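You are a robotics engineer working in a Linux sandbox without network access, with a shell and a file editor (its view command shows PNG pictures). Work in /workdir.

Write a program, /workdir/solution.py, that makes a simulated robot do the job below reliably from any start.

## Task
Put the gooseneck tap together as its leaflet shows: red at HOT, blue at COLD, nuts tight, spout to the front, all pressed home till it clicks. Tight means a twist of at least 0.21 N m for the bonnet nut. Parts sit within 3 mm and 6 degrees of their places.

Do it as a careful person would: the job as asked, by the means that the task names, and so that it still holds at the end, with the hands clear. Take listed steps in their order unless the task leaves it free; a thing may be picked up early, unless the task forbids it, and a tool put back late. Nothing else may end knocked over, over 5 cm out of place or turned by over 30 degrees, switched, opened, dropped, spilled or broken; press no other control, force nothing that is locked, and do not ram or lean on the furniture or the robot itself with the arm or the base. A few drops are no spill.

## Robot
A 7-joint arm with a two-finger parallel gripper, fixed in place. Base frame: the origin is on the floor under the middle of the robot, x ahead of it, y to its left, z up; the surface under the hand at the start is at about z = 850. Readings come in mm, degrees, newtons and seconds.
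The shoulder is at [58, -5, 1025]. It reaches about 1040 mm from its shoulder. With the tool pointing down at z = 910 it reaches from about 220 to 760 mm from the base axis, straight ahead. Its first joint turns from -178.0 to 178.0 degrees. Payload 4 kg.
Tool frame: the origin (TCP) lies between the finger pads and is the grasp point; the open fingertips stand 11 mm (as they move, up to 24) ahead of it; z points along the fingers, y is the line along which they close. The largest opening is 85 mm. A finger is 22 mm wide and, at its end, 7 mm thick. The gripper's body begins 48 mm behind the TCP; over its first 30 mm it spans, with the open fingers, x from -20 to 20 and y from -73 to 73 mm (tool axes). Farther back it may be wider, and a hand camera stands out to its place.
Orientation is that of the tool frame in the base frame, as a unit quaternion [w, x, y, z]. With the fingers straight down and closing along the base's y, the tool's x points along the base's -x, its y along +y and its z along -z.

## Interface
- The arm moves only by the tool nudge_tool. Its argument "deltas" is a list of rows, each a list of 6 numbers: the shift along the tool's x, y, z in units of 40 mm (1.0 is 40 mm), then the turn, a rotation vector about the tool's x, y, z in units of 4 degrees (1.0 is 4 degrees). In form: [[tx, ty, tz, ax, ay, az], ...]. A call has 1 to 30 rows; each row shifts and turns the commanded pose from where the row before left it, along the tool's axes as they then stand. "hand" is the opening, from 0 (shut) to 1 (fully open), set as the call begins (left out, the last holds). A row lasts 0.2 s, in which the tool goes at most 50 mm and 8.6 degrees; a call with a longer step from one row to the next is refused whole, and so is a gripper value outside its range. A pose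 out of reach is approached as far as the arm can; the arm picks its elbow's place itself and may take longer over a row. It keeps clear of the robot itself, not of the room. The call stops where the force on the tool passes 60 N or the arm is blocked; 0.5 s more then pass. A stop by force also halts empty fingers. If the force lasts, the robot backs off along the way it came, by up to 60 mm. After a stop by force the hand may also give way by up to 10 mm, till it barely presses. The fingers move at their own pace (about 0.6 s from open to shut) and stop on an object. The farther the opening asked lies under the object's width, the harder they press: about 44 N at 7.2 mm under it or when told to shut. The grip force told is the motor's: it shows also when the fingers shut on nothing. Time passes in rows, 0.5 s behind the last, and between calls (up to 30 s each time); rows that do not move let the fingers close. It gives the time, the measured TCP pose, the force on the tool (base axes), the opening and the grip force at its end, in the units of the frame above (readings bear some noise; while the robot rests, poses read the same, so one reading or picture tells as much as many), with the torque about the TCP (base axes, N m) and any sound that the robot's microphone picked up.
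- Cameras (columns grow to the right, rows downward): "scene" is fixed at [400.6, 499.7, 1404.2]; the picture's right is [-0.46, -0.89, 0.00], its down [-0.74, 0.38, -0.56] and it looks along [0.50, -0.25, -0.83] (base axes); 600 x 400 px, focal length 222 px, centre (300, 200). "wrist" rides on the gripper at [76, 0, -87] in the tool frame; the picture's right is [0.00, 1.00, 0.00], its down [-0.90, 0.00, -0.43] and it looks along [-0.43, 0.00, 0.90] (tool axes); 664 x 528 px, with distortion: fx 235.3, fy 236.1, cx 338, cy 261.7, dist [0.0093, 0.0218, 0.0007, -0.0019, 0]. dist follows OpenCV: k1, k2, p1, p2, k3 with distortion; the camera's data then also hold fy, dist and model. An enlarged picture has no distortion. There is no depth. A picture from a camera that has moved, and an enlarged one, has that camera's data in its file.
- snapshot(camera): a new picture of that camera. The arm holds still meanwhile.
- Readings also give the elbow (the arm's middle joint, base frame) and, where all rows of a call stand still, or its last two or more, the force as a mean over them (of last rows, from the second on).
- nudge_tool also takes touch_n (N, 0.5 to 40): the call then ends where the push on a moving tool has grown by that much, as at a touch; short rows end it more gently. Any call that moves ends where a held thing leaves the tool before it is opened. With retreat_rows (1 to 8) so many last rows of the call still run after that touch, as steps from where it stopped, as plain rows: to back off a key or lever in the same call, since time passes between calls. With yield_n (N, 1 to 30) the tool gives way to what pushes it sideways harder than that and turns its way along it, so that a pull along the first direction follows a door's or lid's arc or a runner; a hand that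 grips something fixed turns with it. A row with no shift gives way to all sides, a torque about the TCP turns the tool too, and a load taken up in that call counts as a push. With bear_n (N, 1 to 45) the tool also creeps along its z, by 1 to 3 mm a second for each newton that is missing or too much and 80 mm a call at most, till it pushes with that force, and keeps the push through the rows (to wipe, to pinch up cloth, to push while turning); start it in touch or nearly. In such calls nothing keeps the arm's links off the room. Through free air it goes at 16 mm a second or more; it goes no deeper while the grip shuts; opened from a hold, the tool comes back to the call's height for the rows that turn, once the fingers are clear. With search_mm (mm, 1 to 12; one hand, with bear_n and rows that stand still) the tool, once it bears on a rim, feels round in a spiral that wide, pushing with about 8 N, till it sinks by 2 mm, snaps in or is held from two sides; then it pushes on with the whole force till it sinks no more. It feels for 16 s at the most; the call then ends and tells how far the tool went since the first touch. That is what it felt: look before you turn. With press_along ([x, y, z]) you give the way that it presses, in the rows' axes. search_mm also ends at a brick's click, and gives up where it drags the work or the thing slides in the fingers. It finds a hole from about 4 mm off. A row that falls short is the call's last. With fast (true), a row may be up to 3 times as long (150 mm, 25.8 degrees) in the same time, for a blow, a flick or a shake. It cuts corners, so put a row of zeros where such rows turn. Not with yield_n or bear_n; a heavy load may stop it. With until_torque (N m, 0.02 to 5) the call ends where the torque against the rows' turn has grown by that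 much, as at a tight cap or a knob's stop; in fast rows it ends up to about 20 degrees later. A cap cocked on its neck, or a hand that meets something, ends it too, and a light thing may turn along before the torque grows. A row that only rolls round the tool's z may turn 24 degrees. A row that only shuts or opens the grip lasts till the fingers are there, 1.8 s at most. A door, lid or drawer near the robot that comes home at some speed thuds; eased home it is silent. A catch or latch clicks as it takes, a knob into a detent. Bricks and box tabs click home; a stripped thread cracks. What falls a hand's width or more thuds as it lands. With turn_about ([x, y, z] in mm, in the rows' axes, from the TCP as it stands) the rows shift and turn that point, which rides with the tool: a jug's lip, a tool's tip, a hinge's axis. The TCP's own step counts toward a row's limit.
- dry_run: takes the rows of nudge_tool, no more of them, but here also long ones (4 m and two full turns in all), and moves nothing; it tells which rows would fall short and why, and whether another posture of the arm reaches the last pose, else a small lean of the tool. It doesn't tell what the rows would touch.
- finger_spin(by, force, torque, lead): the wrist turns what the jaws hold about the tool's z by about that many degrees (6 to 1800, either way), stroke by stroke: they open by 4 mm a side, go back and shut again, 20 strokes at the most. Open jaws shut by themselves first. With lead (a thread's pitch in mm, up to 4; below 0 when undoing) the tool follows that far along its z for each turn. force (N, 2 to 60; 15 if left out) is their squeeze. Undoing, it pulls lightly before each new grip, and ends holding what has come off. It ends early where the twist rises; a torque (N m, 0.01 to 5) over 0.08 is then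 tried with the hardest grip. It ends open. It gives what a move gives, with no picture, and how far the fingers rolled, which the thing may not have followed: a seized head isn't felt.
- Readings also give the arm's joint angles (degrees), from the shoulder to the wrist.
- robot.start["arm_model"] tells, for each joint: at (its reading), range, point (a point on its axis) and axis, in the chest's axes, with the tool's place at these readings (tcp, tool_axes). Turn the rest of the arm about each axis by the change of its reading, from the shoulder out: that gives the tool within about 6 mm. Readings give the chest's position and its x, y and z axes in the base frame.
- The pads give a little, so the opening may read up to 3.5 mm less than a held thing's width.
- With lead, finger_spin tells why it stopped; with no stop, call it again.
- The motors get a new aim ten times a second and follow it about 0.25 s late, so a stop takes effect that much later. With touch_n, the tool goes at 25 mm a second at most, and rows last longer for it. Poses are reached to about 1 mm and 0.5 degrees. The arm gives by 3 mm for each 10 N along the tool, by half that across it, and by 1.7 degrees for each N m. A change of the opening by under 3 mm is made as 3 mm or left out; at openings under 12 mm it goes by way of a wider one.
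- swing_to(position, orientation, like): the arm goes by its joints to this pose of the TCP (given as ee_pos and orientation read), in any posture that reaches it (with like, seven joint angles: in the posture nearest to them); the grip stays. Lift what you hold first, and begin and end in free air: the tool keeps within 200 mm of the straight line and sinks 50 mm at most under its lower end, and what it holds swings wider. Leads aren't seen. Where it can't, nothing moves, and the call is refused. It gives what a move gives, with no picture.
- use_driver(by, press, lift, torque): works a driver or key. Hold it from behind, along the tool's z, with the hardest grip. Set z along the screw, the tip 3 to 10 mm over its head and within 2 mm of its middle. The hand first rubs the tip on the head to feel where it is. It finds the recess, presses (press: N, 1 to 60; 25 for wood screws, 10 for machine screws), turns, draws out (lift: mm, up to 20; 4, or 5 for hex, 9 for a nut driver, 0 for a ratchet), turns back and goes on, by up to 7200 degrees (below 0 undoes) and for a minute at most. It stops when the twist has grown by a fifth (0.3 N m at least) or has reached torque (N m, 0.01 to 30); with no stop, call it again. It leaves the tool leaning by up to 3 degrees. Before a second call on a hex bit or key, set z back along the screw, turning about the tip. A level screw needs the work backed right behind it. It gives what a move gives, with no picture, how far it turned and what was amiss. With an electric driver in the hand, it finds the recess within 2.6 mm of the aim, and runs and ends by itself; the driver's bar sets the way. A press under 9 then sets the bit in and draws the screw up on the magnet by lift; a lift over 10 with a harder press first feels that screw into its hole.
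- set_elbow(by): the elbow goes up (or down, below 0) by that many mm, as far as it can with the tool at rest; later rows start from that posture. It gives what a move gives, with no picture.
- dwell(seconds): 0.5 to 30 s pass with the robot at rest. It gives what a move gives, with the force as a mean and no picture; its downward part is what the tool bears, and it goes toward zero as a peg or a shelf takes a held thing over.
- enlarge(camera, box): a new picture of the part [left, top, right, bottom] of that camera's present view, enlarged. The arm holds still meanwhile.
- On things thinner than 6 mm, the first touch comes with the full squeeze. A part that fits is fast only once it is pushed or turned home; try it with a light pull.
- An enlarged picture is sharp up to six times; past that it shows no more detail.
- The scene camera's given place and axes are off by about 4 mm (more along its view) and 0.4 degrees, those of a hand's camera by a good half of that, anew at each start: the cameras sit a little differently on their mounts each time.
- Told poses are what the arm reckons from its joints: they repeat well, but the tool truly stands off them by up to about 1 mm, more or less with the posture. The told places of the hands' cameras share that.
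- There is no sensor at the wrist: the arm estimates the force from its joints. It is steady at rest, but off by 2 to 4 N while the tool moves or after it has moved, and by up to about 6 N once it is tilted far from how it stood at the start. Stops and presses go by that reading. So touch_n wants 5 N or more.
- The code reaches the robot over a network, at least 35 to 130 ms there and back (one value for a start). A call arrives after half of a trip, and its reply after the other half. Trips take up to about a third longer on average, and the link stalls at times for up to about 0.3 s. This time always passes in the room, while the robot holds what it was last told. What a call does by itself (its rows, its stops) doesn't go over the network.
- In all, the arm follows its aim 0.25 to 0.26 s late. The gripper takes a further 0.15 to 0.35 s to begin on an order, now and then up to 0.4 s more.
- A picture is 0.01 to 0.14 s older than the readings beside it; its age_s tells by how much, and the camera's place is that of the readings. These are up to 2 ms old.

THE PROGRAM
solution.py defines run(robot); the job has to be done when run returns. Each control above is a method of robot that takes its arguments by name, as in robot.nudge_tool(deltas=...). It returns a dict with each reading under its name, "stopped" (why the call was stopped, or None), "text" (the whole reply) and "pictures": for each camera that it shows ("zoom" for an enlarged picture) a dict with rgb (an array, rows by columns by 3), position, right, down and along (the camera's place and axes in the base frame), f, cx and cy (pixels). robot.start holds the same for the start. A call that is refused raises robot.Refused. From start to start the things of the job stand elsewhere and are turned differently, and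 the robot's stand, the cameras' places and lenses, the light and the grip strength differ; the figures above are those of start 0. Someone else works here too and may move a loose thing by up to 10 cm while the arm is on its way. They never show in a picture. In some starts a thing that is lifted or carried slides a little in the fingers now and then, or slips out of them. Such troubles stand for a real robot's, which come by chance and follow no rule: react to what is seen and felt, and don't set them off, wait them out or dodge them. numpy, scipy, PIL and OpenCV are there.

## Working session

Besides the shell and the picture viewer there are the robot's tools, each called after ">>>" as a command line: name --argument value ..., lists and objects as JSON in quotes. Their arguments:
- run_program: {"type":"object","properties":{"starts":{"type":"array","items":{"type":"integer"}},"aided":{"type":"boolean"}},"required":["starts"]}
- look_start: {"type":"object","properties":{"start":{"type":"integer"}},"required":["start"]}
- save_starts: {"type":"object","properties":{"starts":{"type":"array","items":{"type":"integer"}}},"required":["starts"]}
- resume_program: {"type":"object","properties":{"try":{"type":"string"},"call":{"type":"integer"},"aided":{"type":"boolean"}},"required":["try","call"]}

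Start 0 reads:
time_s: 0.0
ee_pos: [446.5, 111.7, 1116.2]
orientation: [0.002, -0.001, 1.0, 0.0]
contact_force: [0.0, 0.0, 0.0]
moment: [0.01, -0.02, 0.0]
gripper_width: 85.2
finger_force: 0.0
joint angles: [-26.7, 22.6, -65.1, 78.6, 20.5, 91.3, 144.0]
elbow: [195.0, -78.0, 1416.0]
chest position: [0.0, -0.1, 1024.8]
chest axes: [[1.0, 0.0004, 0.0], [-0.0004, 1.0, 0.0], [0.0, 0.0, 1.0]]
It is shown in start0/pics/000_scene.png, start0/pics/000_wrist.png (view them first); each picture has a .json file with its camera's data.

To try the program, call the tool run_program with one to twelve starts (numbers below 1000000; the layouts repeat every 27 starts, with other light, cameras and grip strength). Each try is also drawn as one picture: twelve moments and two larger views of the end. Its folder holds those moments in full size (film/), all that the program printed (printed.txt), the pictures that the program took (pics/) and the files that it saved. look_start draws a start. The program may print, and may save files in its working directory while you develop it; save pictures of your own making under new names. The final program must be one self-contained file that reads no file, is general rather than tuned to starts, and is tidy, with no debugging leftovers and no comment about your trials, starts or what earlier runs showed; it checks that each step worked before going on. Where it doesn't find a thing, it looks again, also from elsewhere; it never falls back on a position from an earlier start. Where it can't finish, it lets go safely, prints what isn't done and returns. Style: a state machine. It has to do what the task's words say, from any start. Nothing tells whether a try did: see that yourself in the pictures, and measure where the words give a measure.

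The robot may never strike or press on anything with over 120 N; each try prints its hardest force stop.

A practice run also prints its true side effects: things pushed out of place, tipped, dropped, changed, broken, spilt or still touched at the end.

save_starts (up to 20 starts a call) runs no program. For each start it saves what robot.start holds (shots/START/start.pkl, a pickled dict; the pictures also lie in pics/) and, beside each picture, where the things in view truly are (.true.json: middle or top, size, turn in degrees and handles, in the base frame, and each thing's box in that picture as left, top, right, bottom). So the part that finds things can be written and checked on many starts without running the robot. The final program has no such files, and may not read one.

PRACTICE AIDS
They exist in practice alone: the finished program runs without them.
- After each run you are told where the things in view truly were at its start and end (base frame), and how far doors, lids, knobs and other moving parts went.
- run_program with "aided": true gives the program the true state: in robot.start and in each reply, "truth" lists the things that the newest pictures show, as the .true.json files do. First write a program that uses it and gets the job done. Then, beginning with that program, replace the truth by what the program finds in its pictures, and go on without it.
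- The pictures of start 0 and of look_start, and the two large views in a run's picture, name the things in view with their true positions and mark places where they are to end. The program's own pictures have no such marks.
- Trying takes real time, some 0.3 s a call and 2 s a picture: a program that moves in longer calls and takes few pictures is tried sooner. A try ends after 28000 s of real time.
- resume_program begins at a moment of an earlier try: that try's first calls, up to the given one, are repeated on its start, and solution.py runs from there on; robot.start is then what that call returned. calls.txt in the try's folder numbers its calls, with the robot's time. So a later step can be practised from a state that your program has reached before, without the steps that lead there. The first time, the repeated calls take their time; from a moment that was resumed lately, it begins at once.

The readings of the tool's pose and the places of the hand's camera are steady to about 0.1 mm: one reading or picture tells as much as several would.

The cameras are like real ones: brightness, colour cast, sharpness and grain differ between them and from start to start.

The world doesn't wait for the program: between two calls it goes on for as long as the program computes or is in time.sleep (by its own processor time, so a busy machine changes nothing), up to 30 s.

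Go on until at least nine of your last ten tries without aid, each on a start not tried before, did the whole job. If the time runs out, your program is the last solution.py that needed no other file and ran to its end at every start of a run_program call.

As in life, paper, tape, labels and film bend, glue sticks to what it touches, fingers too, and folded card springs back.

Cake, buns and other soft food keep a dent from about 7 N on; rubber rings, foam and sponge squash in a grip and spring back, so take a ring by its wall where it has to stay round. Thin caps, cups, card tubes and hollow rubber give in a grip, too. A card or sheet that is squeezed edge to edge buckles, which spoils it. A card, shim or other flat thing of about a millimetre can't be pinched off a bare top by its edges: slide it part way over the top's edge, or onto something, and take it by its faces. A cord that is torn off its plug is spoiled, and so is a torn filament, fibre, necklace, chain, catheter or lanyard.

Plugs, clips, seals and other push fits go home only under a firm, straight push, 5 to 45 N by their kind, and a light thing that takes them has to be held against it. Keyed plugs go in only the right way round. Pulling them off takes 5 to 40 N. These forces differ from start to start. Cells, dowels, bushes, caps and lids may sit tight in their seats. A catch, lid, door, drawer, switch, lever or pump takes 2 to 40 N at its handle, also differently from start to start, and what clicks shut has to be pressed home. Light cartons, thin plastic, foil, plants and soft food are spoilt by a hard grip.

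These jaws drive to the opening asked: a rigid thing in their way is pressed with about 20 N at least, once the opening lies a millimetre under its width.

```bash
cd /workdir; ls -laR . | head -50; cat start0/pics/*.json; nproc; python3 -c "import cv2, scipy, numpy; print(cv2.__version__, scipy.__version__, numpy.__version__)"
```

```text
.:
total 16
drwxr-xr-x  4 agent agent 4096 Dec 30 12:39 .
drwxr-xr-x 22 root  root  4096 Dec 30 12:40 ..
drwxr-xr-x  2 agent agent 4096 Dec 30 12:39 pics
drwxr-xr-x  3 agent agent 4096 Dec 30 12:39 start0

./pics:
total 8
drwxr-xr-x 2 agent agent 4096 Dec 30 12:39 .
drwxr-xr-x 4 agent agent 4096 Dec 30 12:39 ..

./start0:
total 12
drwxr-xr-x 3 agent agent 4096 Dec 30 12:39 .
drwxr-xr-x 4 agent agent 4096 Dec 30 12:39 ..
drwxr-xr-x 2 agent agent 4096 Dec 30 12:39 pics

./start0/pics:
total 1004
drwxr-xr-x 2 agent agent   4096 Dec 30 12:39 .
drwxr-xr-x 3 agent agent   4096 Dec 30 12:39 ..
-rw-r--r-- 1 agent agent    195 Jan  1  1970 000_scene.json
-rw-r--r-- 1 agent agent 458119 Jan  1  1970 000_scene.png
-rw-r--r-- 1 agent agent    270 Jan  1  1970 000_wrist.json
-rw-r--r-- 1 agent agent 551387 Jan  1  1970 000_wrist.png
{"position": [400.6, 499.7, 1404.2], "right": [-0.4561, -0.89, 0.0], "down": [-0.7395, 0.3789, -0.5564], "along": [0.4952, -0.2538, -0.8309], "f": 222.0, "cx": 300.0, "cy": 200.0, "age_s": 0.022}{"position": [372.7, 111.7, 1203.1], "right": [-0.0005, 1.0, 0.0008], "down": [0.9014, 0.0001, 0.4328], "along": [0.4328, 0.0009, -0.9014], "f": 235.3, "cx": 338.0, "cy": 261.7, "fy": 236.1, "dist": [0.0093, 0.0218, 0.0007, -0.0019, 0], "model": "radial", "age_s": 0.02}2
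4.12.0 1.16.1 2.3.5
```

View /workdir/start0/pics/000_scene.png

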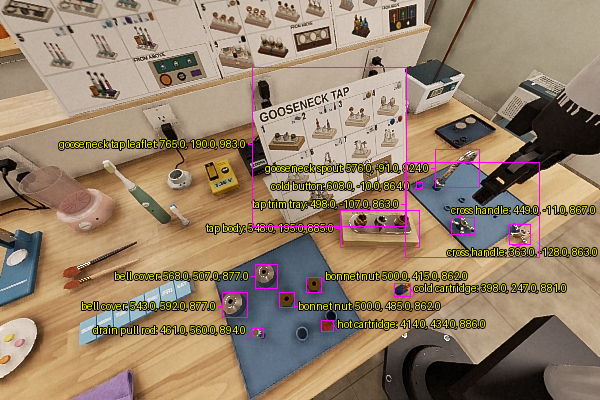

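View /workdir/start0/pics/000_wrist.png

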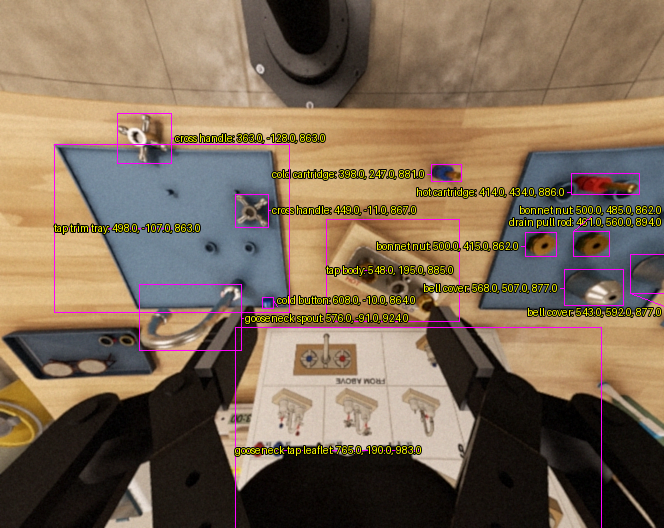

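>>> save_starts --starts '[0,1,2,3,4,5,6,7,8,9,10,11,12,13,14,15,16,17,18,19]'

```text
shots/0: start.pkl, pics/000_scene.true.json, pics/000_wrist.true.json
shots/1: start.pkl, pics/000_scene.true.json, pics/000_wrist.true.json
shots/2: start.pkl, pics/000_scene.true.json, pics/000_wrist.true.json
shots/3: start.pkl, pics/000_scene.true.json, pics/000_wrist.true.json
shots/4: start.pkl, pics/000_scene.true.json, pics/000_wrist.true.json
shots/5: start.pkl, pics/000_scene.true.json, pics/000_wrist.true.json
shots/6: start.pkl, pics/000_scene.true.json, pics/000_wrist.true.json
shots/7: start.pkl, pics/000_scene.true.json, pics/000_wrist.true.json
shots/8: start.pkl, pics/000_scene.true.json, pics/000_wrist.true.json
shots/9: start.pkl, pics/000_scene.true.json, pics/000_wrist.true.json
shots/10: start.pkl, pics/000_scene.true.json, pics/000_wrist.true.json
shots/11: start.pkl, pics/000_scene.true.json, pics/000_wrist.true.json
shots/12: start.pkl, pics/000_scene.true.json, pics/000_wrist.true.json
shots/13: start.pkl, pics/000_scene.true.json, pics/000_wrist.true.json
shots/14: start.pkl, pics/000_scene.true.json, pics/000_wrist.true.json
shots/15: start.pkl, pics/000_scene.true.json, pics/000_wrist.true.json
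shots/16: start.pkl, pics/000_scene.true.json, pics/000_wrist.true.json
shots/17: start.pkl, pics/000_scene.true.json, pics/000_wrist.true.json
shots/18: start.pkl, pics/000_scene.true.json, pics/000_wrist.true.json
shots/19: start.pkl, pics/000_scene.true.json, pics/000_wrist.true.json
```

>>> save_starts --starts '[20,21,22,23,24,25,26]'

```text
shots/20: start.pkl, pics/000_scene.true.json, pics/000_wrist.true.json
shots/21: start.pkl, pics/000_scene.true.json, pics/000_wrist.true.json
shots/22: start.pkl, pics/000_scene.true.json, pics/000_wrist.true.json
shots/23: start.pkl, pics/000_scene.true.json, pics/000_wrist.true.json
shots/24: start.pkl, pics/000_scene.true.json, pics/000_wrist.true.json
shots/25: start.pkl, pics/000_scene.true.json, pics/000_wrist.true.json
shots/26: start.pkl, pics/000_scene.true.json, pics/000_wrist.true.json
```

```bash
cd /workdir; ls shots/0 shots/0/pics; cat shots/0/pics/000_scene.true.json; echo; cat shots/0/pics/000_wrist.true.json; echo; python3 -c "
import pickle
d=pickle.load(open('shots/0/start.pkl','rb'))
for k,v in d.items():
    if k!='pictures': print(k,':',v)
for k,v in d['pictures'].items():
    print(k,{a:(b if a!='rgb' else b.shape) for a,b in v.items()})
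"
```

```text
shots/0:
pics
start.pkl

shots/0/pics:
000_scene.json
000_scene.png
000_scene.true.json
000_wrist.json
000_wrist.png
000_wrist.true.json
{"time_s": 0.0, "things": [{"name": "tap body", "centre": [548.0, 195.0, 885.0], "size": [190.0, 90.0, 70.0], "yaw": 61.0, "tilt": 0, "foot_top_z": [850.0, 920.0], "box": [340, 210, 419, 247]}, {"name": "hot cartridge", "centre": [414.0, 434.0, 886.0], "size": [18.0, 24.0, 62.0], "yaw": 151.0, "tilt": 0, "foot_top_z": [855.0, 917.0], "box": [321, 320, 333, 331]}, {"name": "bell cover", "centre": [568.0, 507.0, 877.0], "size": [46.0, 46.0, 45.0], "yaw": 155.0, "tilt": 0, "foot_top_z": [855.0, 900.0], "box": [255, 264, 277, 288]}, {"name": "cold cartridge", "centre": [398.0, 247.0, 881.0], "size": [18.0, 24.0, 62.0], "yaw": 138.0, "tilt": 0, "foot_top_z": [850.0, 912.0], "box": [394, 283, 410, 296]}, {"name": "bell cover", "centre": [543.0, 592.0, 877.0], "size": [46.0, 46.0, 45.0], "yaw": 67.0, "tilt": 0, "foot_top_z": [855.0, 900.0], "box": [222, 292, 247, 317]}, {"name": "drain pull rod", "centre": [461.0, 560.0, 894.0], "size": [14.0, 14.0, 78.0], "yaw": -90.0, "tilt": 2, "foot_top_z": [855.0, 933.0], "box": [252, 328, 263, 337]}, {"name": "bonnet nut", "centre": [500.0, 415.0, 862.0], "size": [30.0, 35.0, 14.0], "yaw": -90.0, "tilt": 0, "foot_top_z": [855.0, 869.0], "box": [306, 277, 321, 292]}, {"name": "cross handle", "centre": [449.0, -11.0, 867.0], "size": [56.0, 56.0, 24.0], "yaw": -143.0, "tilt": 1, "foot_top_z": [854.0, 880.0], "box": [451, 217, 474, 234]}, {"name": "bonnet nut", "centre": [500.0, 485.0, 862.0], "size": [30.0, 35.0, 14.0], "yaw": -90.0, "tilt": 0, "foot_top_z": [855.0, 869.0], "box": [279, 292, 294, 307]}, {"name": "cross handle", "centre": [363.0, -128.0, 863.0], "size": [56.0, 56.0, 24.0], "yaw":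 -21.0, "tilt": 6, "foot_top_z": [847.0, 879.0], "box": [509, 224, 530, 244]}, {"name": "cold button", "centre": [608.0, -10.0, 864.0], "size": [18.0, 18.0, 15.0], "yaw": 90.0, "tilt": 90, "foot_top_z": [851.0, 876.0], "box": [416, 182, 422, 188]}, {"name": "gooseneck spout", "centre": [576.0, -91.0, 924.0], "size": [26.0, 90.0, 140.0], "yaw": 0.0, "tilt": 2, "foot_top_z": [852.0, 996.0], "box": [435, 149, 479, 187]}, {"name": "tap trim tray", "centre": [498.0, -107.0, 863.0], "size": [260.0, 250.0, 26.0], "yaw": -90.0, "tilt": 0, "foot_top_z": [850.0, 876.0], "box": [405, 162, 539, 257]}, {"name": "gooseneck tap leaflet", "centre": [765.0, 190.0, 983.0], "size": [420.0, 193.0, 265.0], "yaw": -90.0, "tilt": 0, "foot_top_z": [850.0, 1115.0], "box": [252, 67, 406, 226]}]}
{"time_s": 0.0, "things": [{"name": "tap body", "centre": [548.0, 195.0, 885.0], "size": [190.0, 90.0, 70.0], "yaw": 61.0, "tilt": 0, "foot_top_z": [850.0, 920.0], "box": [326, 219, 459, 321]}, {"name": "hot cartridge", "centre": [414.0, 434.0, 886.0], "size": [18.0, 24.0, 62.0], "yaw": 151.0, "tilt": 0, "foot_top_z": [855.0, 917.0], "box": [571, 173, 639, 194]}, {"name": "bell cover", "centre": [568.0, 507.0, 877.0], "size": [46.0, 46.0, 45.0], "yaw": 155.0, "tilt": 0, "foot_top_z": [855.0, 900.0], "box": [564, 269, 623, 305]}, {"name": "cold cartridge", "centre": [398.0, 247.0, 881.0], "size": [18.0, 24.0, 62.0], "yaw": 138.0, "tilt": 0, "foot_top_z": [850.0, 912.0], "box": [431, 164, 461, 181]}, {"name": "bell cover", "centre": [543.0, 592.0, 877.0], "size": [46.0, 46.0, 45.0], "yaw": 67.0, "tilt": 0, "foot_top_z": [855.0, 900.0], "box": [630, 254, 712, 293]}, {"name": "drain pull rod", "centre": [461.0, 560.0, 894.0], "size": [14.0, 14.0, 78.0], "yaw": -90.0, "tilt": 2, "foot_top_z": [855.0, 933.0], "box":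 [687, 216, 719, 227]}, {"name": "bonnet nut", "centre": [500.0, 415.0, 862.0], "size": [30.0, 35.0, 14.0], "yaw": -90.0, "tilt": 0, "foot_top_z": [855.0, 869.0], "box": [525, 232, 556, 256]}, {"name": "cross handle", "centre": [449.0, -11.0, 867.0], "size": [56.0, 56.0, 24.0], "yaw": -143.0, "tilt": 1, "foot_top_z": [854.0, 880.0], "box": [235, 194, 268, 227]}, {"name": "bonnet nut", "centre": [500.0, 485.0, 862.0], "size": [30.0, 35.0, 14.0], "yaw": -90.0, "tilt": 0, "foot_top_z": [855.0, 869.0], "box": [573, 231, 609, 256]}, {"name": "cross handle", "centre": [363.0, -128.0, 863.0], "size": [56.0, 56.0, 24.0], "yaw": -21.0, "tilt": 6, "foot_top_z": [847.0, 879.0], "box": [117, 113, 171, 163]}, {"name": "cold button", "centre": [608.0, -10.0, 864.0], "size": [18.0, 18.0, 15.0], "yaw": 90.0, "tilt": 90, "foot_top_z": [851.0, 876.0], "box": [262, 297, 273, 308]}, {"name": "gooseneck spout", "centre": [576.0, -91.0, 924.0], "size": [26.0, 90.0, 140.0], "yaw": 0.0, "tilt": 2, "foot_top_z": [852.0, 996.0], "box": [139, 284, 241, 350]}, {"name": "tap trim tray", "centre": [498.0, -107.0, 863.0], "size": [260.0, 250.0, 26.0], "yaw": -90.0, "tilt": 0, "foot_top_z": [850.0, 876.0], "box": [54, 144, 289, 312]}, {"name": "gooseneck tap leaflet", "centre": [765.0, 190.0, 983.0], "size": [420.0, 193.0, 265.0], "yaw": -90.0, "tilt": 0, "foot_top_z": [850.0, 1115.0], "box": [235, 327, 601, 570]}]}
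stopped : None
text : time_s: 0.0
ee_pos: [446.5, 111.7, 1116.2]
orientation: [0.002, -0.001, 1.0, 0.0]
contact_force: [0.0, 0.0, 0.0]
moment: [0.01, -0.02, 0.0]
gripper_width: 85.2
finger_force: 0.0
joint angles: [-26.7, 22.6, -65.1, 78.6, 20.5, 91.3, 144.0]
elbow: [195.0, -78.0, 1416.0]
chest position: [0.0, -0.1, 1024.8]
chest axes: [[1.0, 0.0004, 0.0], [-0.0004, 1.0, 0.0], [0.0, 0.0, 1.0]]
time_s : 0.0
ee_pos : [446.5, 111.7, 1116.2]
orientation : [0.002, -0.001, 1.0, 0.0]
contact_force : [0.0, 0.0, 0.0]
moment : [0.01, -0.02, 0.0]
gripper_width : 85.2
finger_force : 0.0
joint angles : [-26.7, 22.6, -65.1, 78.6, 20.5, 91.3, 144.0]
elbow : [195.0, -78.0, 1416.0]
chest position : [0.0, -0.1, 1024.8]
chest axes : [[1.0, 0.0004, 0.0], [-0.0004, 1.0, 0.0], [0.0, 0.0, 1.0]]
arm_model : {'at': [-26.72, 22.57, -65.09, 78.57, 20.5, 91.3, 144.0], 'range': [[-175.0, 175.0], [-126.0, 126.0], [-175.0, 175.0], [2.0, 145.0], [-175.0, 175.0], [-117.0, 117.0], [-175.0, 175.0]], 'point': [[60.0, 0.0, -128.4], [57.6, -4.8, 0.0], [126.8, -46.8, 194.3], [195.4, -78.3, 390.8], [360.3, 49.1, 398.1], [445.8, 111.6, 400.7], [446.1, 111.7, 233.2]], 'axis': [[0.0, 0.0, 1.0], [0.4496, 0.8932, 0.0], [-0.3428, 0.1726, -0.9234], [-0.5587, 0.7528, 0.3481], [-0.8082, -0.5884, -0.0246], [-0.5886, 0.8084, -0.0021], [-0.0027, 0.0006, 1.0]], 'slides': [False, False, False, False, False, False, False], 'tcp': [446.5, 111.6, 91.2], 'tool_axes': [[-1.0, -0.001, -0.0027], [-0.001, 1.0, -0.0006], [0.0027, -0.0006, -1.0]]}
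scene {'position': array([ 400.6,  499.7, 1404.2]), 'right': array([-0.4561, -0.89  ,  0.    ]), 'down': array([-0.7395,  0.3789, -0.5564]), 'along': array([ 0.4952, -0.2538, -0.8309]), 'f': 222.0, 'cx': 300.0, 'cy': 200.0, 'age_s': 0.022, 'rgb': (400, 600, 3)}
wrist {'position': array([ 372.7,  111.7, 1203.1]), 'right': array([-5.e-04,  1.e+00,  8.e-04]), 'down': array([9.014e-01, 1.000e-04, 4.328e-01]), 'along': array([ 4.328e-01,  9.000e-04, -9.014e-01]), 'f': 235.3, 'cx': 338.0, 'cy': 261.7, 'fy': 236.1, 'dist': array([ 0.0093,  0.0218,  0.0007, -0.0019,  0.    ]), 'model': 'radial', 'age_s': 0.02, 'rgb': (528, 664, 3)}
```

```bash
cd /workdir; mkdir -p dev; cat > dev/mont.py <<'E'
import sys, cv2, numpy as np
def mont(files,cols,out,scale=1.0,label=True):
    ims=[cv2.imread(f) for f in files]
    h=max(i.shape[0] for i in ims); w=max(i.shape[1] for i in ims)
    rows=(len(ims)+cols-1)//cols
    M=np.zeros((rows*h,cols*w,3),np.uint8)
    for k,i in enumerate(ims):
        i=i.copy()
        if label: cv2.putText(i,files[k][-34:],(3,14),0,0.45,(0,255,255),1)
        M[k//cols*h:k//cols*h+i.shape[0],k%cols*w:k%cols*w+i.shape[1]]=i
    if scale!=1: M=cv2.resize(M,None,fx=scale,fy=scale,interpolation=cv2.INTER_AREA if scale<1 else cv2.INTER_CUBIC)
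    cv2.imwrite(out,M)
if __name__=='__main__':
    mont(sys.argv[4:],int(sys.argv[2]),sys.argv[1],float(sys.argv[3]))
E
python3 dev/mont.py dev/m1.png 3 1 shots/{1,2,3,4,5,6,7,8,9}/pics/000_scene.png
python3 - <<'E'
import json,pickle
for s in range(27):
    th={}
    a=json.load(open(f'/workdir/shots/{s}/pics/000_scene.true.json'))['things']+json.load(open(f'/workdir/shots/{s}/pics/000_wrist.true.json'))['things']
    for t in a: th[(t['name'],tuple(t['centre']))]=t
    d=pickle.load(open(f'/workdir/shots/{s}/start.pkl','rb'))
    print('==',s,d['ee_pos'],d['chest position'],d['pictures']['scene']['position'])
    print('; '.join(f"{t['name'].replace('gooseneck ','').replace('cartridge','cart').replace('cross ','').replace('bonnet ','').replace(' cover','').replace('drain pull ','')} {[int(x) for x in t['centre']]} y{t['yaw']:.0f} t{t['tilt']}" for k,t in sorted(th.items())))
E
```

```text
== 0 [446.5, 111.7, 1116.2] [0.0, -0.1, 1024.8] [ 400.6  499.7 1404.2]
bell [543, 592, 877] y67 t0; bell [568, 507, 877] y155 t0; nut [500, 415, 862] y-90 t0; nut [500, 485, 862] y-90 t0; cold button [608, -10, 864] y90 t90; cold cart [398, 247, 881] y138 t0; handle [363, -128, 863] y-21 t6; handle [449, -11, 867] y-143 t1; rod [461, 560, 894] y-90 t2; spout [576, -91, 924] y0 t2; tap leaflet [765, 190, 983] y-90 t0; hot cart [414, 434, 886] y151 t0; tap body [548, 195, 885] y61 t0; tap trim tray [498, -107, 863] y-90 t0
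== 1 [366.6, 86.3, 1148.5] [-0.0, -0.0, 1024.7] [ 220.5 -499.2 1404.5]
bell [646, 439, 877] y159 t0; bell [649, 300, 877] y-156 t0; nut [540, 285, 862] y109 t0; nut [550, 335, 862] y-90 t0; cold button [494, -349, 862] y77 t0; cold cart [495, 307, 886] y-4 t0; handle [428, -140, 863] y21 t6; handle [505, -198, 867] y-91 t0; rod [509, 410, 894] y-90 t2; spout [629, -270, 924] y-2 t2; hot button [635, -351, 862] y153 t0; hot cart [451, 269, 886] y-82 t0; tap body [577, 83, 885] y124 t0; tap parts tray [550, 340, 864] y-90 t0
== 2 [221.2, 304.8, 1116.5] [0.1, 0.1, 1025.0] [ 399.8 -649.1 1564.3]
bell [582, 511, 877] y113 t0; bell [596, 358, 877] y-54 t0; nut [500, 365, 862] y-90 t0; nut [509, 513, 862] y-172 t0; cold button [478, -10, 859] y-175 t90; cold cart [456, 284, 881] y-52 t0; handle [428, -85, 867] y-90 t0; handle [470, -218, 867] y-41 t0; spout [578, -144, 924] y0 t2; hot button [358, -42, 859] y-92 t90; hot cart [377, 192, 881] y39 t0; tap body [583, 109, 885] y-104 t0; tap parts tray [500, 440, 864] y-90 t0
== 3 [456.7, -54.5, 1113.3] [0.0, -0.0, 1024.7] [ 220.6  499.3 1404.4]
bell [609, 511, 877] y-88 t0; bell [661, 332, 877] y-148 t0; nut [566, 361, 862] y-91 t0; nut [585, 433, 862] y-19 t0; cold button [427, -165, 866] y-82 t0; cold cart [430, 326, 881] y82 t0; handle [528, -264, 867] y-164 t0; handle [546, -53, 867] y52 t0; rod [530, 507, 894] y-91 t2; spout [630, -153, 924] y-3 t2; tap leaflet [813, 141, 983] y-90 t0; hot button [462, -256, 862] y0 t0; hot cart [523, 391, 886] y162 t0; tap body [536, 119, 885] y10 t0; tap trim tray [551, -165, 863] y-93 t0
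== 4 [376.4, -1.3, 1179.9] [-0.2, -0.1, 1024.9] [ 400.4 -499.  1404.5]
bell [542, 538, 877] y-90 t0; bell [578, 415, 877] y-90 t0; nut [500, 415, 862] y-90 t0; nut [500, 485, 862] y-90 t0; cold button [523, -43, 862] y98 t0; cold cart [362, 299, 881] y130 t0; handle [363, -161, 863] y-83 t6; handle [410, -21, 867] y-138 t0; rod [461, 560, 894] y-90 t2; spout [582, -79, 924] y-3 t2; hot button [538, -177, 862] y135 t0; hot cart [377, 183, 881] y-144 t0; tap body [517, 209, 885] y155 t0; tap trim tray [503, -91, 863] y-93 t0
== 5 [370.0, -70.7, 1136.8] [-0.1, 0.1, 1024.9] [ 220.   499.2 1404.3]
bell [526, 293, 877] y-111 t0; bell [534, 386, 877] y25 t0; nut [450, 385, 862] y-90 t0; nut [454, 328, 862] y-117 t0; cold button [355, -311, 862] y163 t0; cold cart [361, 80, 881] y-148 t0; handle [345, -233, 867] y-24 t0; handle [433, -309, 867] y-96 t0; rod [411, 460, 894] y-90 t2; spout [534, -197, 924] y3 t2; tap leaflet [715, 90, 983] y-90 t0; hot button [539, -122, 862] y38 t0; hot cart [394, 187, 881] y73 t0; tap body [491, 67, 885] y77 t0; tap trim tray [456, -217, 863] y-87 t0
== 6 [301.7, 296.2, 1149.6] [0.1, -0.1, 1024.7] [ 400.4 -499.1 1563.9]
bell [593, 526, 877] y137 t0; bell [666, 488, 877] y-111 t0; nut [544, 449, 862] y-180 t0; nut [560, 374, 862] y-93 t0; cold button [611, -68, 862] y5 t0; cold cart [520, 211, 881] y101 t0; handle [502, -45, 867] y137 t0; handle [550, -216, 867] y63 t0; spout [625, -150, 924] y-4 t2; hot button [653, -206, 864] y84 t90; hot cart [438, 125, 881] y-117 t0; tap body [614, 138, 885] y-93 t0; tap parts tray [564, 449, 864] y-93 t0
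== 7 [376.7, 3.8, 1130.7] [0.1, -0.0, 1024.8] [ 220.2  649.2 1564.3]
bell [474, 471, 877] y-93 t0; bell [514, 306, 877] y45 t0; nut [431, 410, 862] y-169 t0; nut [450, 315, 862] y-90 t0; cold button [337, -35, 857] y-152 t180; cold cart [342, 227, 881] y102 t0; handle [352, -171, 867] y87 t0; handle [468, -305, 867] y-38 t0; rod [411, 460, 894] y-90 t2; spout [528, -194, 924] y0 t2; tap leaflet [709, 17, 983] y-90 t0; hot button [595, -275, 859] y-88 t90; hot cart [342, 324, 886] y123 t0; tap body [408, 13, 885] y173 t0; tap trim tray [450, -210, 863] y-90 t0
== 8 [259.5, 271.8, 1120.2] [-0.0, 0.1, 1024.9] [ 399.8  499.7 1564.1]
bell [571, 596, 877] y-53 t0; bell [582, 446, 877] y-91 t0; nut [501, 459, 862] y-56 t0; nut [506, 517, 862] y-91 t0; cold button [441, 13, 862] y-4 t0; cold cart [361, 457, 881] y-62 t0; handle [503, -90, 867] y-46 t0; handle [589, 50, 867] y-91 t0; rod [469, 593, 894] y-91 t2; spout [578, -44, 924] y0 t2; hot button [450, 51, 862] y107 t0; hot cart [390, 296, 881] y-90 t0; tap body [558, 200, 885] y-67 t0; tap parts tray [506, 522, 864] y-91 t0
== 9 [321.4, -194.9, 1215.5] [0.0, -0.1, 1024.9] [ 400.6 -499.2 1404.4]
bell [595, 407, 877] y61 t0; bell [644, 241, 877] y178 t0; nut [546, 320, 862] y143 t0; nut [553, 238, 862] y-93 t0; cold button [462, -243, 862] y10 t180; cold cart [409, 336, 881] y-180 t0; handle [461, -306, 867] y24 t0; handle [530, -188, 867] y34 t0; rod [521, 385, 894] y-93 t2; spout [634, -243, 924] y-3 t2; hot button [535, -340, 862] y104 t0; hot cart [470, 109, 881] y88 t0; tap body [548, -49, 885] y1 t0; tap trim tray [555, -255, 863] y-93 t0
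== 10 [356.3, -120.3, 1194.8] [-0.0, 0.1, 1024.9] [  50.5  499.2 1564.5]
bell [660, 357, 877] y-167 t0; bell [695, 430, 877] y-144 t0; nut [591, 345, 862] y-161 t0; nut [604, 439, 862] y-87 t0; cold button [609, -166, 862] y-16 t0; cold cart [517, 323, 886] y134 t0; handle [514, -197, 867] y-87 t0; handle [591, -249, 867] y151 t0; rod [562, 512, 894] y-87 t2; spout [677, -152, 924] y-12 t2; hot button [590, -78, 862] y-158 t0; hot cart [519, 106, 881] y165 t0; tap body [654, 146, 885] y-57 t0; tap trim tray [598, -151, 863] y-102 t0
== 11 [488.9, 188.9, 1122.2] [0.0, -0.2, 1024.7] [ 220.8 -649.7 1564.3]
bell [460, 395, 877] y108 t0; bell [601, 434, 877] y115 t0; nut [549, 275, 862] y-91 t0; nut [549, 366, 862] y8 t0; cold button [615, -352, 862] y82 t0; cold cart [490, 236, 886] y41 t0; handle [469, -228, 867] y-53 t0; handle [555, -317, 867] y-117 t0; rod [512, 421, 894] y-91 t2; spout [634, -260, 924] y-8 t2; tap leaflet [815, 40, 983] y-90 t0; hot button [545, -204, 862] y-66 t0; hot cart [437, 270, 886] y75 t0; tap body [529, 3, 885] y-5 t0; tap parts tray [551, 350, 864] y-91 t0
== 12 [410.1, -208.1, 1144.1] [-0.0, -0.0, 1024.8] [ 220.9  649.6 1564.5]
bell [579, 388, 877] y-152 t0; bell [591, 287, 877] y23 t0; nut [488, 353, 862] y-138 t0; nut [494, 283, 862] y-132 t0; cold button [393, -388, 862] y-143 t0; cold cart [394, 268, 886] y-169 t0; handle [414, -278, 867] y15 t0; handle [486, -399, 867] y160 t0; rod [459, 417, 894] y-92 t2; spout [584, -276, 924] y0 t2; hot button [496, -175, 862] y-62 t0; hot cart [389, 41, 881] y-80 t0; tap body [550, 78, 885] y61 t0; tap trim tray [506, -293, 863] y-90 t0
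== 13 [398.9, 154.1, 1137.7] [0.1, 0.1, 1024.9] [ 220.  -499.1 1404.4]
bell [519, 453, 877] y-176 t0; bell [533, 321, 877] y-89 t0; nut [454, 389, 862] y-89 t0; nut [465, 316, 862] y-73 t0; cold button [488, -279, 862] y-148 t0; cold cart [317, 127, 881] y-107 t0; handle [355, -163, 867] y-2 t0; handle [399, -282, 867] y-18 t0; rod [413, 463, 894] y-89 t2; spout [533, -177, 924] y0 t2; tap leaflet [715, 90, 983] y-90 t0; hot button [448, -209, 862] y-58 t0; hot cart [338, 63, 881] y-142 t0; tap body [507, 109, 885] y-101 t0; tap parts tray [454, 394, 864] y-89 t0
== 14 [256.6, 275.9, 1135.6] [0.2, 0.1, 1024.9] [ 399.9  499.5 1564.1]
bell [561, 462, 877] y102 t0; bell [592, 396, 877] y175 t0; nut [503, 409, 862] y-90 t0; nut [504, 364, 862] y-89 t0; cold button [545, -219, 862] y-5 t0; cold cart [396, 226, 881] y82 t0; handle [439, -55, 867] y-40 t0; handle [526, -19, 863] y-169 t6; rod [463, 509, 894] y-89 t2; spout [578, -144, 924] y0 t2; hot button [598, -10, 859] y-2 t90; hot cart [385, 158, 881] y-48 t0; tap body [508, 143, 885] y81 t0; tap parts tray [503, 439, 864] y-89 t0
== 15 [176.5, 331.8, 1177.4] [0.2, 0.1, 1024.8] [ 220.1 -499.  1404.4]
bell [415, 541, 877] y59 t0; bell [562, 353, 877] y-166 t0; nut [486, 386, 862] y147 t0; nut [500, 445, 862] y-96 t0; cold button [447, -58, 866] y124 t0; cold cart [389, 435, 886] y96 t0; handle [494, -237, 867] y-96 t0; handle [558, -83, 867] y131 t0; spout [577, -187, 924] y-6 t2; hot button [400, -22, 857] y-47 t0; hot cart [444, 272, 881] y-15 t0; tap body [480, 161, 885] y16 t0
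== 16 [373.2, 49.3, 1188.4] [-0.1, -0.0, 1025.1] [ 220.4 -649.  1404.5]
bell [512, 458, 877] y30 t0; bell [578, 315, 877] y-90 t0; nut [495, 326, 862] y134 t0; nut [500, 385, 862] y-90 t0; cold button [585, -273, 862] y54 t0; cold cart [393, 352, 886] y112 t0; handle [428, -165, 867] y-33 t0; handle [475, -299, 867] y-21 t0; rod [461, 460, 894] y-90 t2; spout [578, -194, 924] y0 t2; hot button [616, -164, 862] y-170 t0; hot cart [406, 193, 881] y60 t0; tap body [567, 64, 885] y102 t0; tap trim tray [500, -210, 863] y-90 t0
== 17 [268.3, 263.8, 1181.1] [0.2, 0.1, 1024.7] [ 399.9  499.4 1404.1]
bell [375, 439, 877] y36 t0; bell [522, 448, 877] y45 t0; nut [460, 379, 862] y92 t0; nut [468, 294, 862] y29 t0; cold button [525, -141, 862] y-112 t0; cold cart [385, 146, 881] y-63 t0; handle [401, -258, 867] y-96 t0; handle [456, -355, 867] y33 t0; rod [434, 423, 894] y-94 t2; spout [528, -244, 924] y0 t2; hot button [326, -175, 866] y137 t0; hot cart [336, 183, 881] y155 t0; tap body [460, 36, 885] y-163 t0; tap parts tray [468, 350, 864] y-94 t0
== 18 [444.6, -118.4, 1113.7] [0.1, 0.0, 1024.8] [ 220.9  499.7 1564.5]
bell [612, 477, 877] y-80 t0; bell [648, 287, 877] y-49 t0; nut [550, 315, 862] y-90 t0; nut [550, 385, 862] y-90 t0; cold button [469, -38, 857] y72 t180; cold cart [406, 384, 881] y-11 t0; handle [476, -129, 867] y-88 t0; handle [511, -250, 867] y-85 t0; rod [511, 460, 894] y-90 t2; spout [629, -182, 924] y2 t2; hot button [654, -259, 862] y-164 t0; hot cart [497, 400, 886] y145 t0; tap body [525, 102, 885] y6 t0; tap trim tray [551, -201, 863] y-88 t0
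== 19 [373.8, 43.2, 1133.9] [0.0, 0.0, 1024.8] [ 400.2  499.4 1563.6]
bell [604, 459, 877] y91 t0; bell [695, 343, 877] y1 t0; nut [586, 303, 862] y-101 t0; nut [603, 357, 862] y23 t0; cold button [571, -106, 862] y-22 t0; cold cart [542, 184, 881] y-97 t0; handle [492, -118, 867] y-28 t0; handle [571, -291, 867] y179 t0; rod [561, 460, 894] y-90 t2; spout [680, -181, 924] y5 t2; hot button [632, -272, 862] y77 t0; hot cart [546, 234, 881] y-134 t0; tap body [630, 64, 885] y-85 t0; tap trim tray [604, -203, 863] y-85 t0
== 20 [264.5, 267.1, 1151.2] [0.2, -0.0, 1024.7] [ 220.3 -499.  1404.5]
bell [574, 569, 877] y-146 t0; bell [596, 493, 877] y3 t0; nut [499, 388, 862] y-73 t0; nut [500, 485, 862] y-90 t0; cold button [360, -89, 859] y-87 t90; cold cart [379, 165, 881] y53 t0; handle [448, -227, 867] y163 t0; handle [590, 2, 867] y-96 t0; rod [461, 560, 894] y-90 t2; spout [581, -95, 924] y4 t2; hot button [489, -155, 862] y-158 t0; hot cart [390, 325, 881] y146 t0; tap body [508, 162, 885] y-66 t0; tap parts tray [500, 490, 864] y-90 t0
== 21 [97.9, 363.5, 1190.3] [0.1, -0.1, 1024.6] [ 219.9  499.5 1404.1]
bell [528, 415, 877] y-90 t0; bell [543, 522, 877] y-121 t0; nut [431, 411, 862] y95 t0; nut [450, 485, 862] y-90 t0; cold button [390, -103, 862] y106 t0; cold cart [309, 465, 881] y-20 t0; handle [397, -29, 867] y-72 t0; handle [413, -171, 867] y13 t0; rod [411, 560, 894] y-90 t2; spout [533, -108, 924] y-2 t2; hot button [392, -232, 862] y-148 t0; hot cart [351, 306, 881] y78 t0; tap body [438, 169, 885] y126 t0
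== 22 [376.4, -10.2, 1133.6] [-0.0, 0.0, 1025.0] [  50.6  649.3 1404.5]
bell [408, 493, 877] y-100 t0; bell [518, 378, 877] y159 t0; nut [500, 315, 862] y-90 t0; nut [509, 437, 862] y91 t0; cold button [619, -60, 859] y-3 t90; cold cart [365, 176, 881] y81 t0; handle [397, -207, 867] y13 t0; handle [448, -311, 867] y13 t0; rod [461, 460, 894] y-90 t2; spout [578, -194, 924] y0 t2; tap leaflet [765, 90, 983] y-90 t0; hot button [523, -254, 862] y56 t0; hot cart [387, 342, 886] y134 t0; tap body [504, 100, 885] y81 t0; tap trim tray [500, -210, 863] y-90 t0
== 23 [336.7, 168.6, 1154.4] [0.1, -0.1, 1024.8] [ 400.6 -649.1 1404.6]
bell [599, 518, 877] y142 t0; bell [609, 424, 877] y22 t0; nut [503, 365, 862] y57 t0; nut [508, 478, 862] y7 t0; cold button [593, -154, 862] y149 t180; cold cart [409, 355, 886] y26 t0; handle [399, -198, 867] y13 t0; handle [434, -20, 863] y-117 t6; rod [471, 511, 894] y-86 t2; spout [578, -144, 924] y0 t2; hot button [571, -246, 862] y-103 t0; hot cart [378, 273, 881] y-64 t0; tap body [541, 119, 885] y-23 t0; tap parts tray [514, 443, 864] y-86 t0
== 24 [246.3, 284.4, 1128.5] [-0.0, 0.2, 1024.8] [ 400.3  499.6 1564.1]
bell [354, 521, 877] y107 t0; bell [543, 362, 877] y-64 t0; nut [450, 365, 862] y-90 t0; nut [469, 493, 862] y-96 t0; cold button [464, -205, 862] y172 t0; cold cart [414, 435, 886] y-12 t0; handle [338, -49, 867] y-174 t0; handle [455, -97, 867] y180 t0; rod [411, 510, 894] y-90 t2; spout [528, -144, 924] y0 t2; hot button [412, -259, 862] y11 t0; hot cart [375, 244, 881] y-174 t0; tap body [503, 181, 885] y72 t0; tap parts tray [450, 440, 864] y-90 t0
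== 25 [375.5, 12.6, 1157.4] [0.1, -0.0, 1024.9] [  50.9  649.6 1404.5]
bell [525, 243, 877] y-169 t0; bell [548, 425, 877] y-37 t0; nut [450, 265, 862] y-90 t0; nut [458, 390, 862] y147 t0; cold button [485, -237, 862] y-129 t0; cold cart [341, 327, 886] y-31 t0; handle [381, -120, 867] y-41 t0; handle [394, -277, 867] y-179 t0; rod [409, 411, 894] y-90 t2; spout [529, -240, 924] y-9 t2; tap leaflet [715, 40, 983] y-90 t0; hot button [490, -317, 862] y-11 t0; hot cart [356, 109, 881] y139 t0; tap body [488, 131, 885] y-169 t0; tap trim tray [450, -243, 863] y-99 t0
== 26 [352.4, -131.2, 1176.7] [0.1, -0.0, 1024.9] [ 399.8 -499.4 1564.1]
bell [579, 557, 877] y95 t0; bell [657, 565, 877] y34 t0; nut [563, 417, 862] y-93 t0; nut [567, 486, 862] y-93 t0; cold button [557, -116, 863] y38 t6; cold cart [466, 268, 881] y92 t0; handle [536, -181, 867] y-166 t0; handle [600, -9, 867] y-40 t0; rod [533, 564, 894] y-93 t2; spout [630, -111, 924] y-3 t2; hot button [407, -145, 859] y-91 t90; hot cart [508, 315, 881] y-159 t0; tap body [541, 128, 885] y178 t0; tap trim tray [551, -122, 863] y-93 t0
```

View /workdir/dev/m1.png

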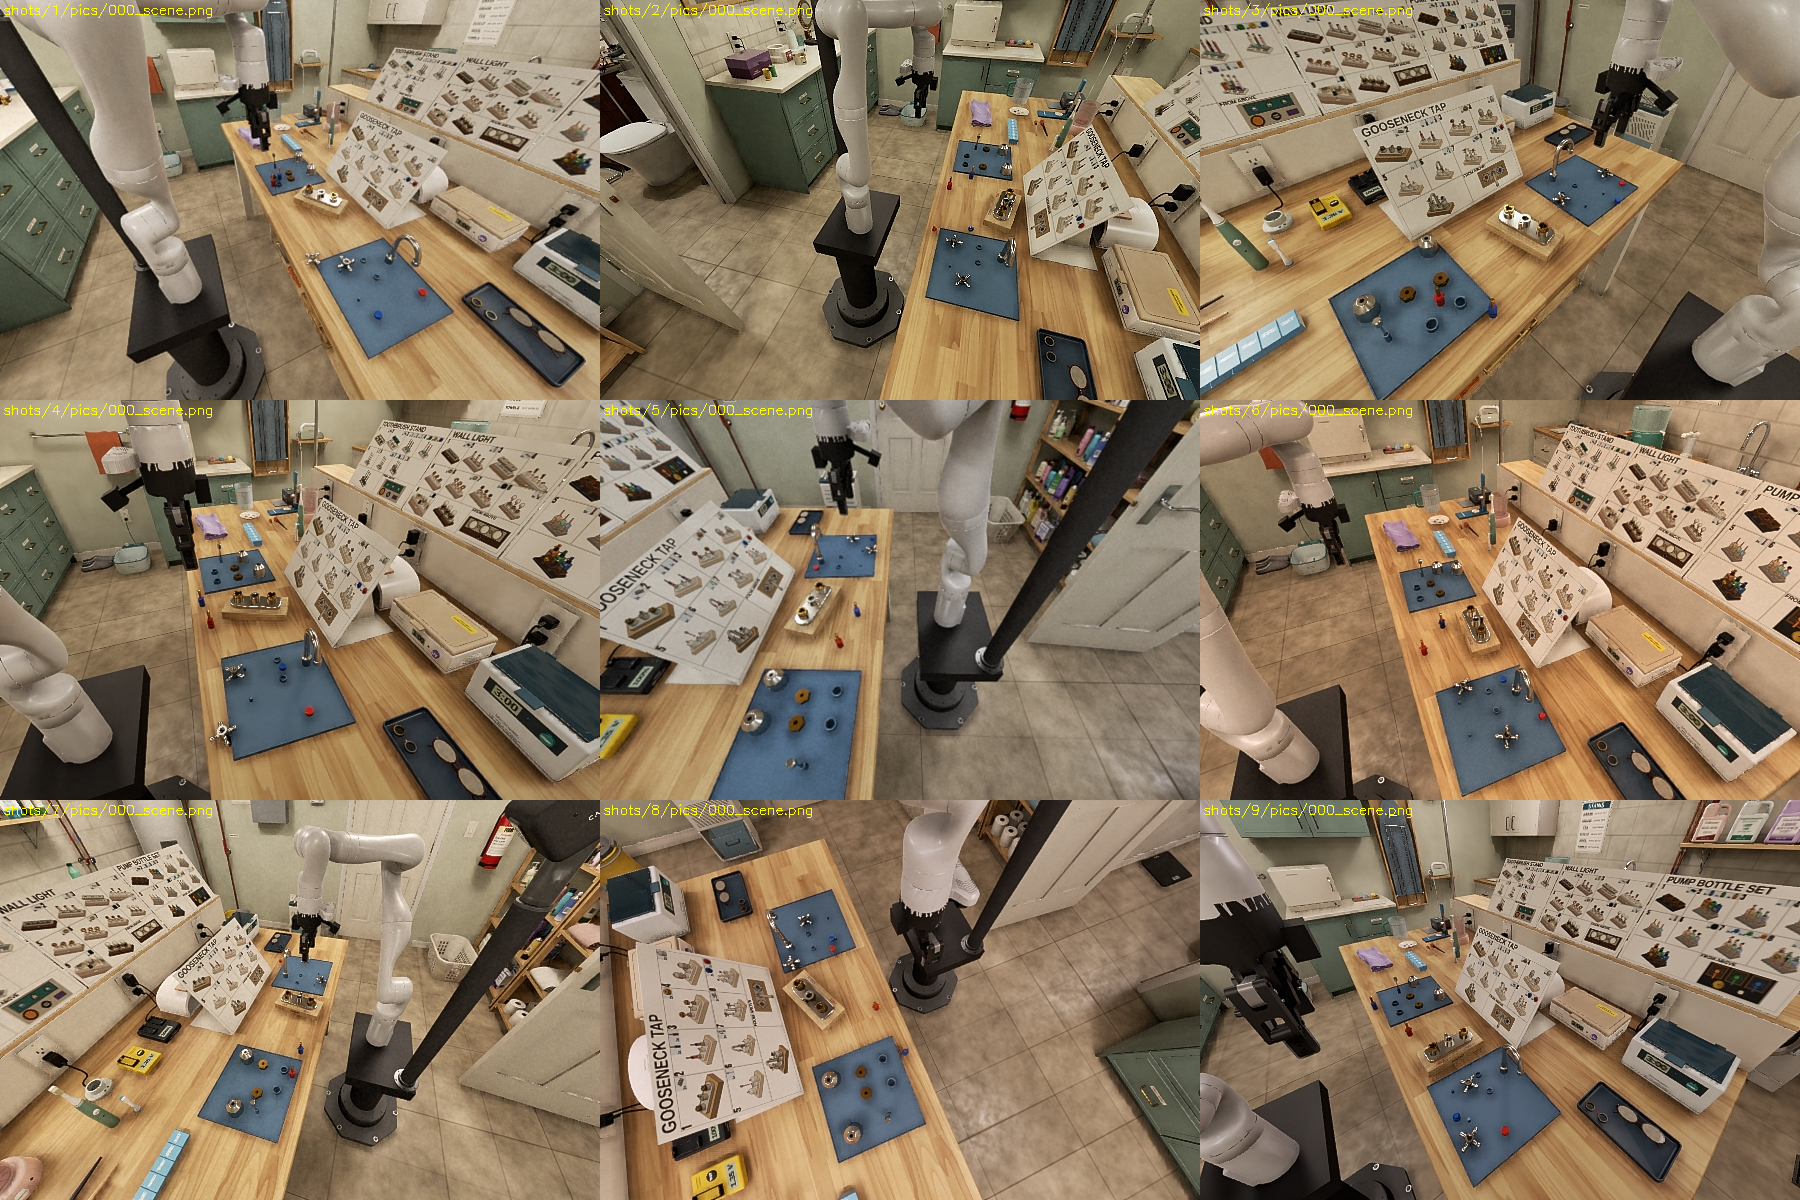

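```bash
cd /workdir; cat > solution.py <<'E'
import numpy as np, cv2, os, sys
from scipy.spatial.transform import Rotation as Rot

def R_of(q): return Rot.from_quat([q[1],q[2],q[3],q[0]]).as_matrix()
def down(yaw):
    return Rot.from_euler('z',yaw,degrees=True).as_matrix()@np.diag([-1.,1,-1])
class A:
    def __init__(s,robot):
        s.r=robot; s.take(robot.start)
    def take(s,o):
        s.o=o; s.p=np.array(o['ee_pos']); s.R=R_of(o['orientation']); return o
    def go(s,p,R,**kw):
        p=np.array(p,float)
        rv=Rot.from_matrix(s.R.T@R).as_rotvec()
        n=int(max(1,np.ceil(np.linalg.norm(p-s.p)/40),np.ceil(np.degrees(np.linalg.norm(rv))/8)))
        rows=[];Rc=s.R
        for i in range(n):
            rows.append(list(Rc.T@(p-s.p)/n/40)+list(np.degrees(rv)/n/4))
            Rc=Rc@Rot.from_rotvec(rv/n).as_matrix()
        for i in range(0,n,30):
            o=s.take(s.r.nudge_tool(deltas=rows[i:i+30],**kw))
        print('go',p,s.p,np.degrees(Rot.from_matrix(s.R.T@R).as_rotvec()).round(2),o['stopped'],list(o.get('pictures',{})))
        return o
def run(robot):
    print(os.getcwd(), os.listdir('.'), sys.version, dir(robot))
    a=A(robot)
    print(robot.start.keys())
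    # camera looks at the leaflet
    R=Rot.from_euler('y',-25,degrees=True).as_matrix()@down(0)
    o=a.go([520,190,1130],R)
    print(o['text'])
    o=robot.snapshot(camera='wrist')
    print(o['text'])
    for box in ([170,130,500,400],[170,130,340,265],[330,130,500,265],[170,260,340,395],[330,260,500,395]):
        o=robot.enlarge(camera='wrist',box=box)
        print({k:(v if k!='rgb' else v.shape) for k,v in o['pictures']['zoom'].items()})
    print(o['text'])
E
```

```text
(no output)
```

>>> run_program --starts '[0]' --aided true

```text
start 0: the program ran to its end; ended at 2 s after 7 calls; force stops 0; side effects: none; picture: runs/003_start0/film.png
truly, at the start (base frame, mm): tap body middle [548.0, 195.0, 885.0], turned 61.0 degrees; hot cartridge middle [414.0, 434.0, 886.0], turned 151.0 degrees; bell cover middle [568.0, 507.0, 877.0], turned 155.0 degrees; cold cartridge middle [398.0, 247.0, 881.0], turned 138.0 degrees; bell cover middle [543.0, 592.0, 877.0], turned 67.0 degrees; drain pull rod middle [461.0, 560.0, 894.0], turned -90.0 degrees; bonnet nut middle [500.0, 415.0, 862.0], turned -90.0 degrees; cross handle middle [449.0, -11.0, 867.0], turned -143.0 degrees; bonnet nut middle [500.0, 485.0, 862.0], turned -90.0 degrees; cross handle middle [363.0, -128.0, 863.0], turned -21.0 degrees; cold button middle [608.0, -10.0, 864.0], turned 90.0 degrees; gooseneck spout middle [576.0, -91.0, 924.0], turned 0.0 degrees; tap trim tray middle [498.0, -107.0, 863.0], turned -90.0 degrees; gooseneck tap leaflet middle [765.0, 190.0, 983.0], turned -90.0 degrees
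truly, at the end (base frame, mm): tap body middle [548.0, 195.0, 885.0], turned 61.0 degrees; hot cartridge middle [414.0, 434.0, 886.0], turned 151.0 degrees; bell cover middle [568.0, 507.0, 877.0], turned 155.0 degrees; cold cartridge middle [398.0, 247.0, 881.0], turned 138.0 degrees; bell cover middle [543.0, 592.0, 877.0], turned 67.0 degrees; drain pull rod middle [461.0, 560.0, 894.0], turned -90.0 degrees; bonnet nut middle [500.0, 415.0, 862.0], turned -90.0 degrees; cross handle middle [449.0, -11.0, 867.0], turned -143.0 degrees; bonnet nut middle [500.0, 485.0, 862.0], turned -90.0 degrees; cross handle middle [363.0, -128.0, 863.0], turned -21.0 degrees; cold button middle [608.0, -10.0, 864.0], turned 90.0 degrees; gooseneck spout middle [576.0, -91.0, 924.0], turned 0.0 degrees; gooseneck tap leaflet middle [765.0, 190.0, 983.0], turned -90.0 degrees; tap trim tray middle [498.0, -107.0, 863.0], turned -90.0 degrees; tap parts tray middle [500.0, 490.0, 864.0], turned -90.0 degrees
, '__class__', '__delattr__', '__dict__', '__dir__', '__doc__', '__eq__', '__firstlineno__', '__format__', '__ge__', '__getattr__', '__getattribute__', '__getstate__', '__gt__', '__hash__', '__init__', '__init_subclass__', '__le__', '__lt__', '__module__', '__ne__', '__new__', '__reduce__', '__reduce_ex__', '__repr__', '__setattr__', '__sizeof__', '__static_attributes__', '__str__', '__subclasshook__', '__weakref__', '_answer', '_n', 'start']
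dict_keys(['stopped', 'text', 'time_s', 'ee_pos', 'orientation', 'contact_force', 'moment', 'gripper_width', 'finger_force', 'joint angles', 'elbow', 'chest position', 'chest axes', 'truth', 'pictures', 'arm_model'])
go [ 520.  190. 1130.] [ 519.8  190.5 1129.6] [-0.05 -0.51 -0.22] None []
time_s: 1.4
ee_pos: [519.8, 190.5, 1129.6]
orientation: [0.212, 0.002, 0.977, 0.0]
contact_force: [1.0, 2.3, 0.7]
moment: [-0.34, 0.21, 0.02]
gripper_width: 85.2
finger_force: 0.0
joint angles: [-15.0, 18.1, -61.6, 84.4, 34.4, 70.4, 129.8]
elbow: [179.0, -41.2, 1426.1]
joints allow a turn about the tool's z of: [320.0, -70.0]
chest position: [0.0, -0.1, 1024.8]
chest axes: [[1.0, 0.0, 0.0], [0.0, 1.0, 0.0], [0.0, 0.0, 1.0]]
taken
{'position': array([ 417. ,  190.6, 1177. ]), 'right': array([0.0058, 1.    , 0.0011]), 'down': array([ 0.6388, -0.0046,  0.7694]), 'along': array([ 0.7694, -0.0037, -0.6388]), 'f': 460.2, 'cx': 336.4, 'cy': 255.7, 'age_s': 0.048, 'rgb': (524, 664, 3)}
{'position': array([ 416.8,  191.1, 1177.1]), 'right': array([ 4.5e-03,  1.0e+00, -2.0e-04]), 'down': array([ 0.6367, -0.0027,  0.7711]), 'along': array([ 0.7711, -0.0036, -0.6367]), 'f': 918.7, 'cx': 651.2, 'cy': 510.6, 'age_s': 0.024, 'rgb': (524, 664, 3)}
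{'position': array([ 416.8,  190.9, 1177.2]), 'right': array([ 4.6e-03,  1.0e+00, -5.0e-04]), 'down': array([ 0.6367, -0.0025,  0.7711]), 'along': array([ 0.7711, -0.0038, -0.6367]), 'f': 919.2, 'cx': 32.6, 'cy': 510.6, 'age_s': 0.024, 'rgb': (524, 664, 3)}
{'position': array([ 416.8,  190.8, 1177.2]), 'right': array([ 4.6e-03,  1.0e+00, -4.0e-04]), 'down': array([ 0.6367, -0.0026,  0.7711]), 'along': array([ 0.7711, -0.0038, -0.6367]), 'f': 920.9, 'cx': 652.0, 'cy': 6.7, 'age_s': 0.043, 'rgb': (524, 664, 3)}
{'position': array([ 416.8,  190.8, 1177.2]), 'right': array([ 4.6e-03,  1.0e+00, -3.0e-04]), 'down': array([ 0.6367, -0.0026,  0.7711]), 'along': array([ 0.7711, -0.0037, -0.6367]), 'f': 920.9, 'cx': 32.1, 'cy': 6.7, 'age_s': 0.02, 'rgb': (524, 664, 3)}
3.91 times; it has an f, cx and cy of its own
```

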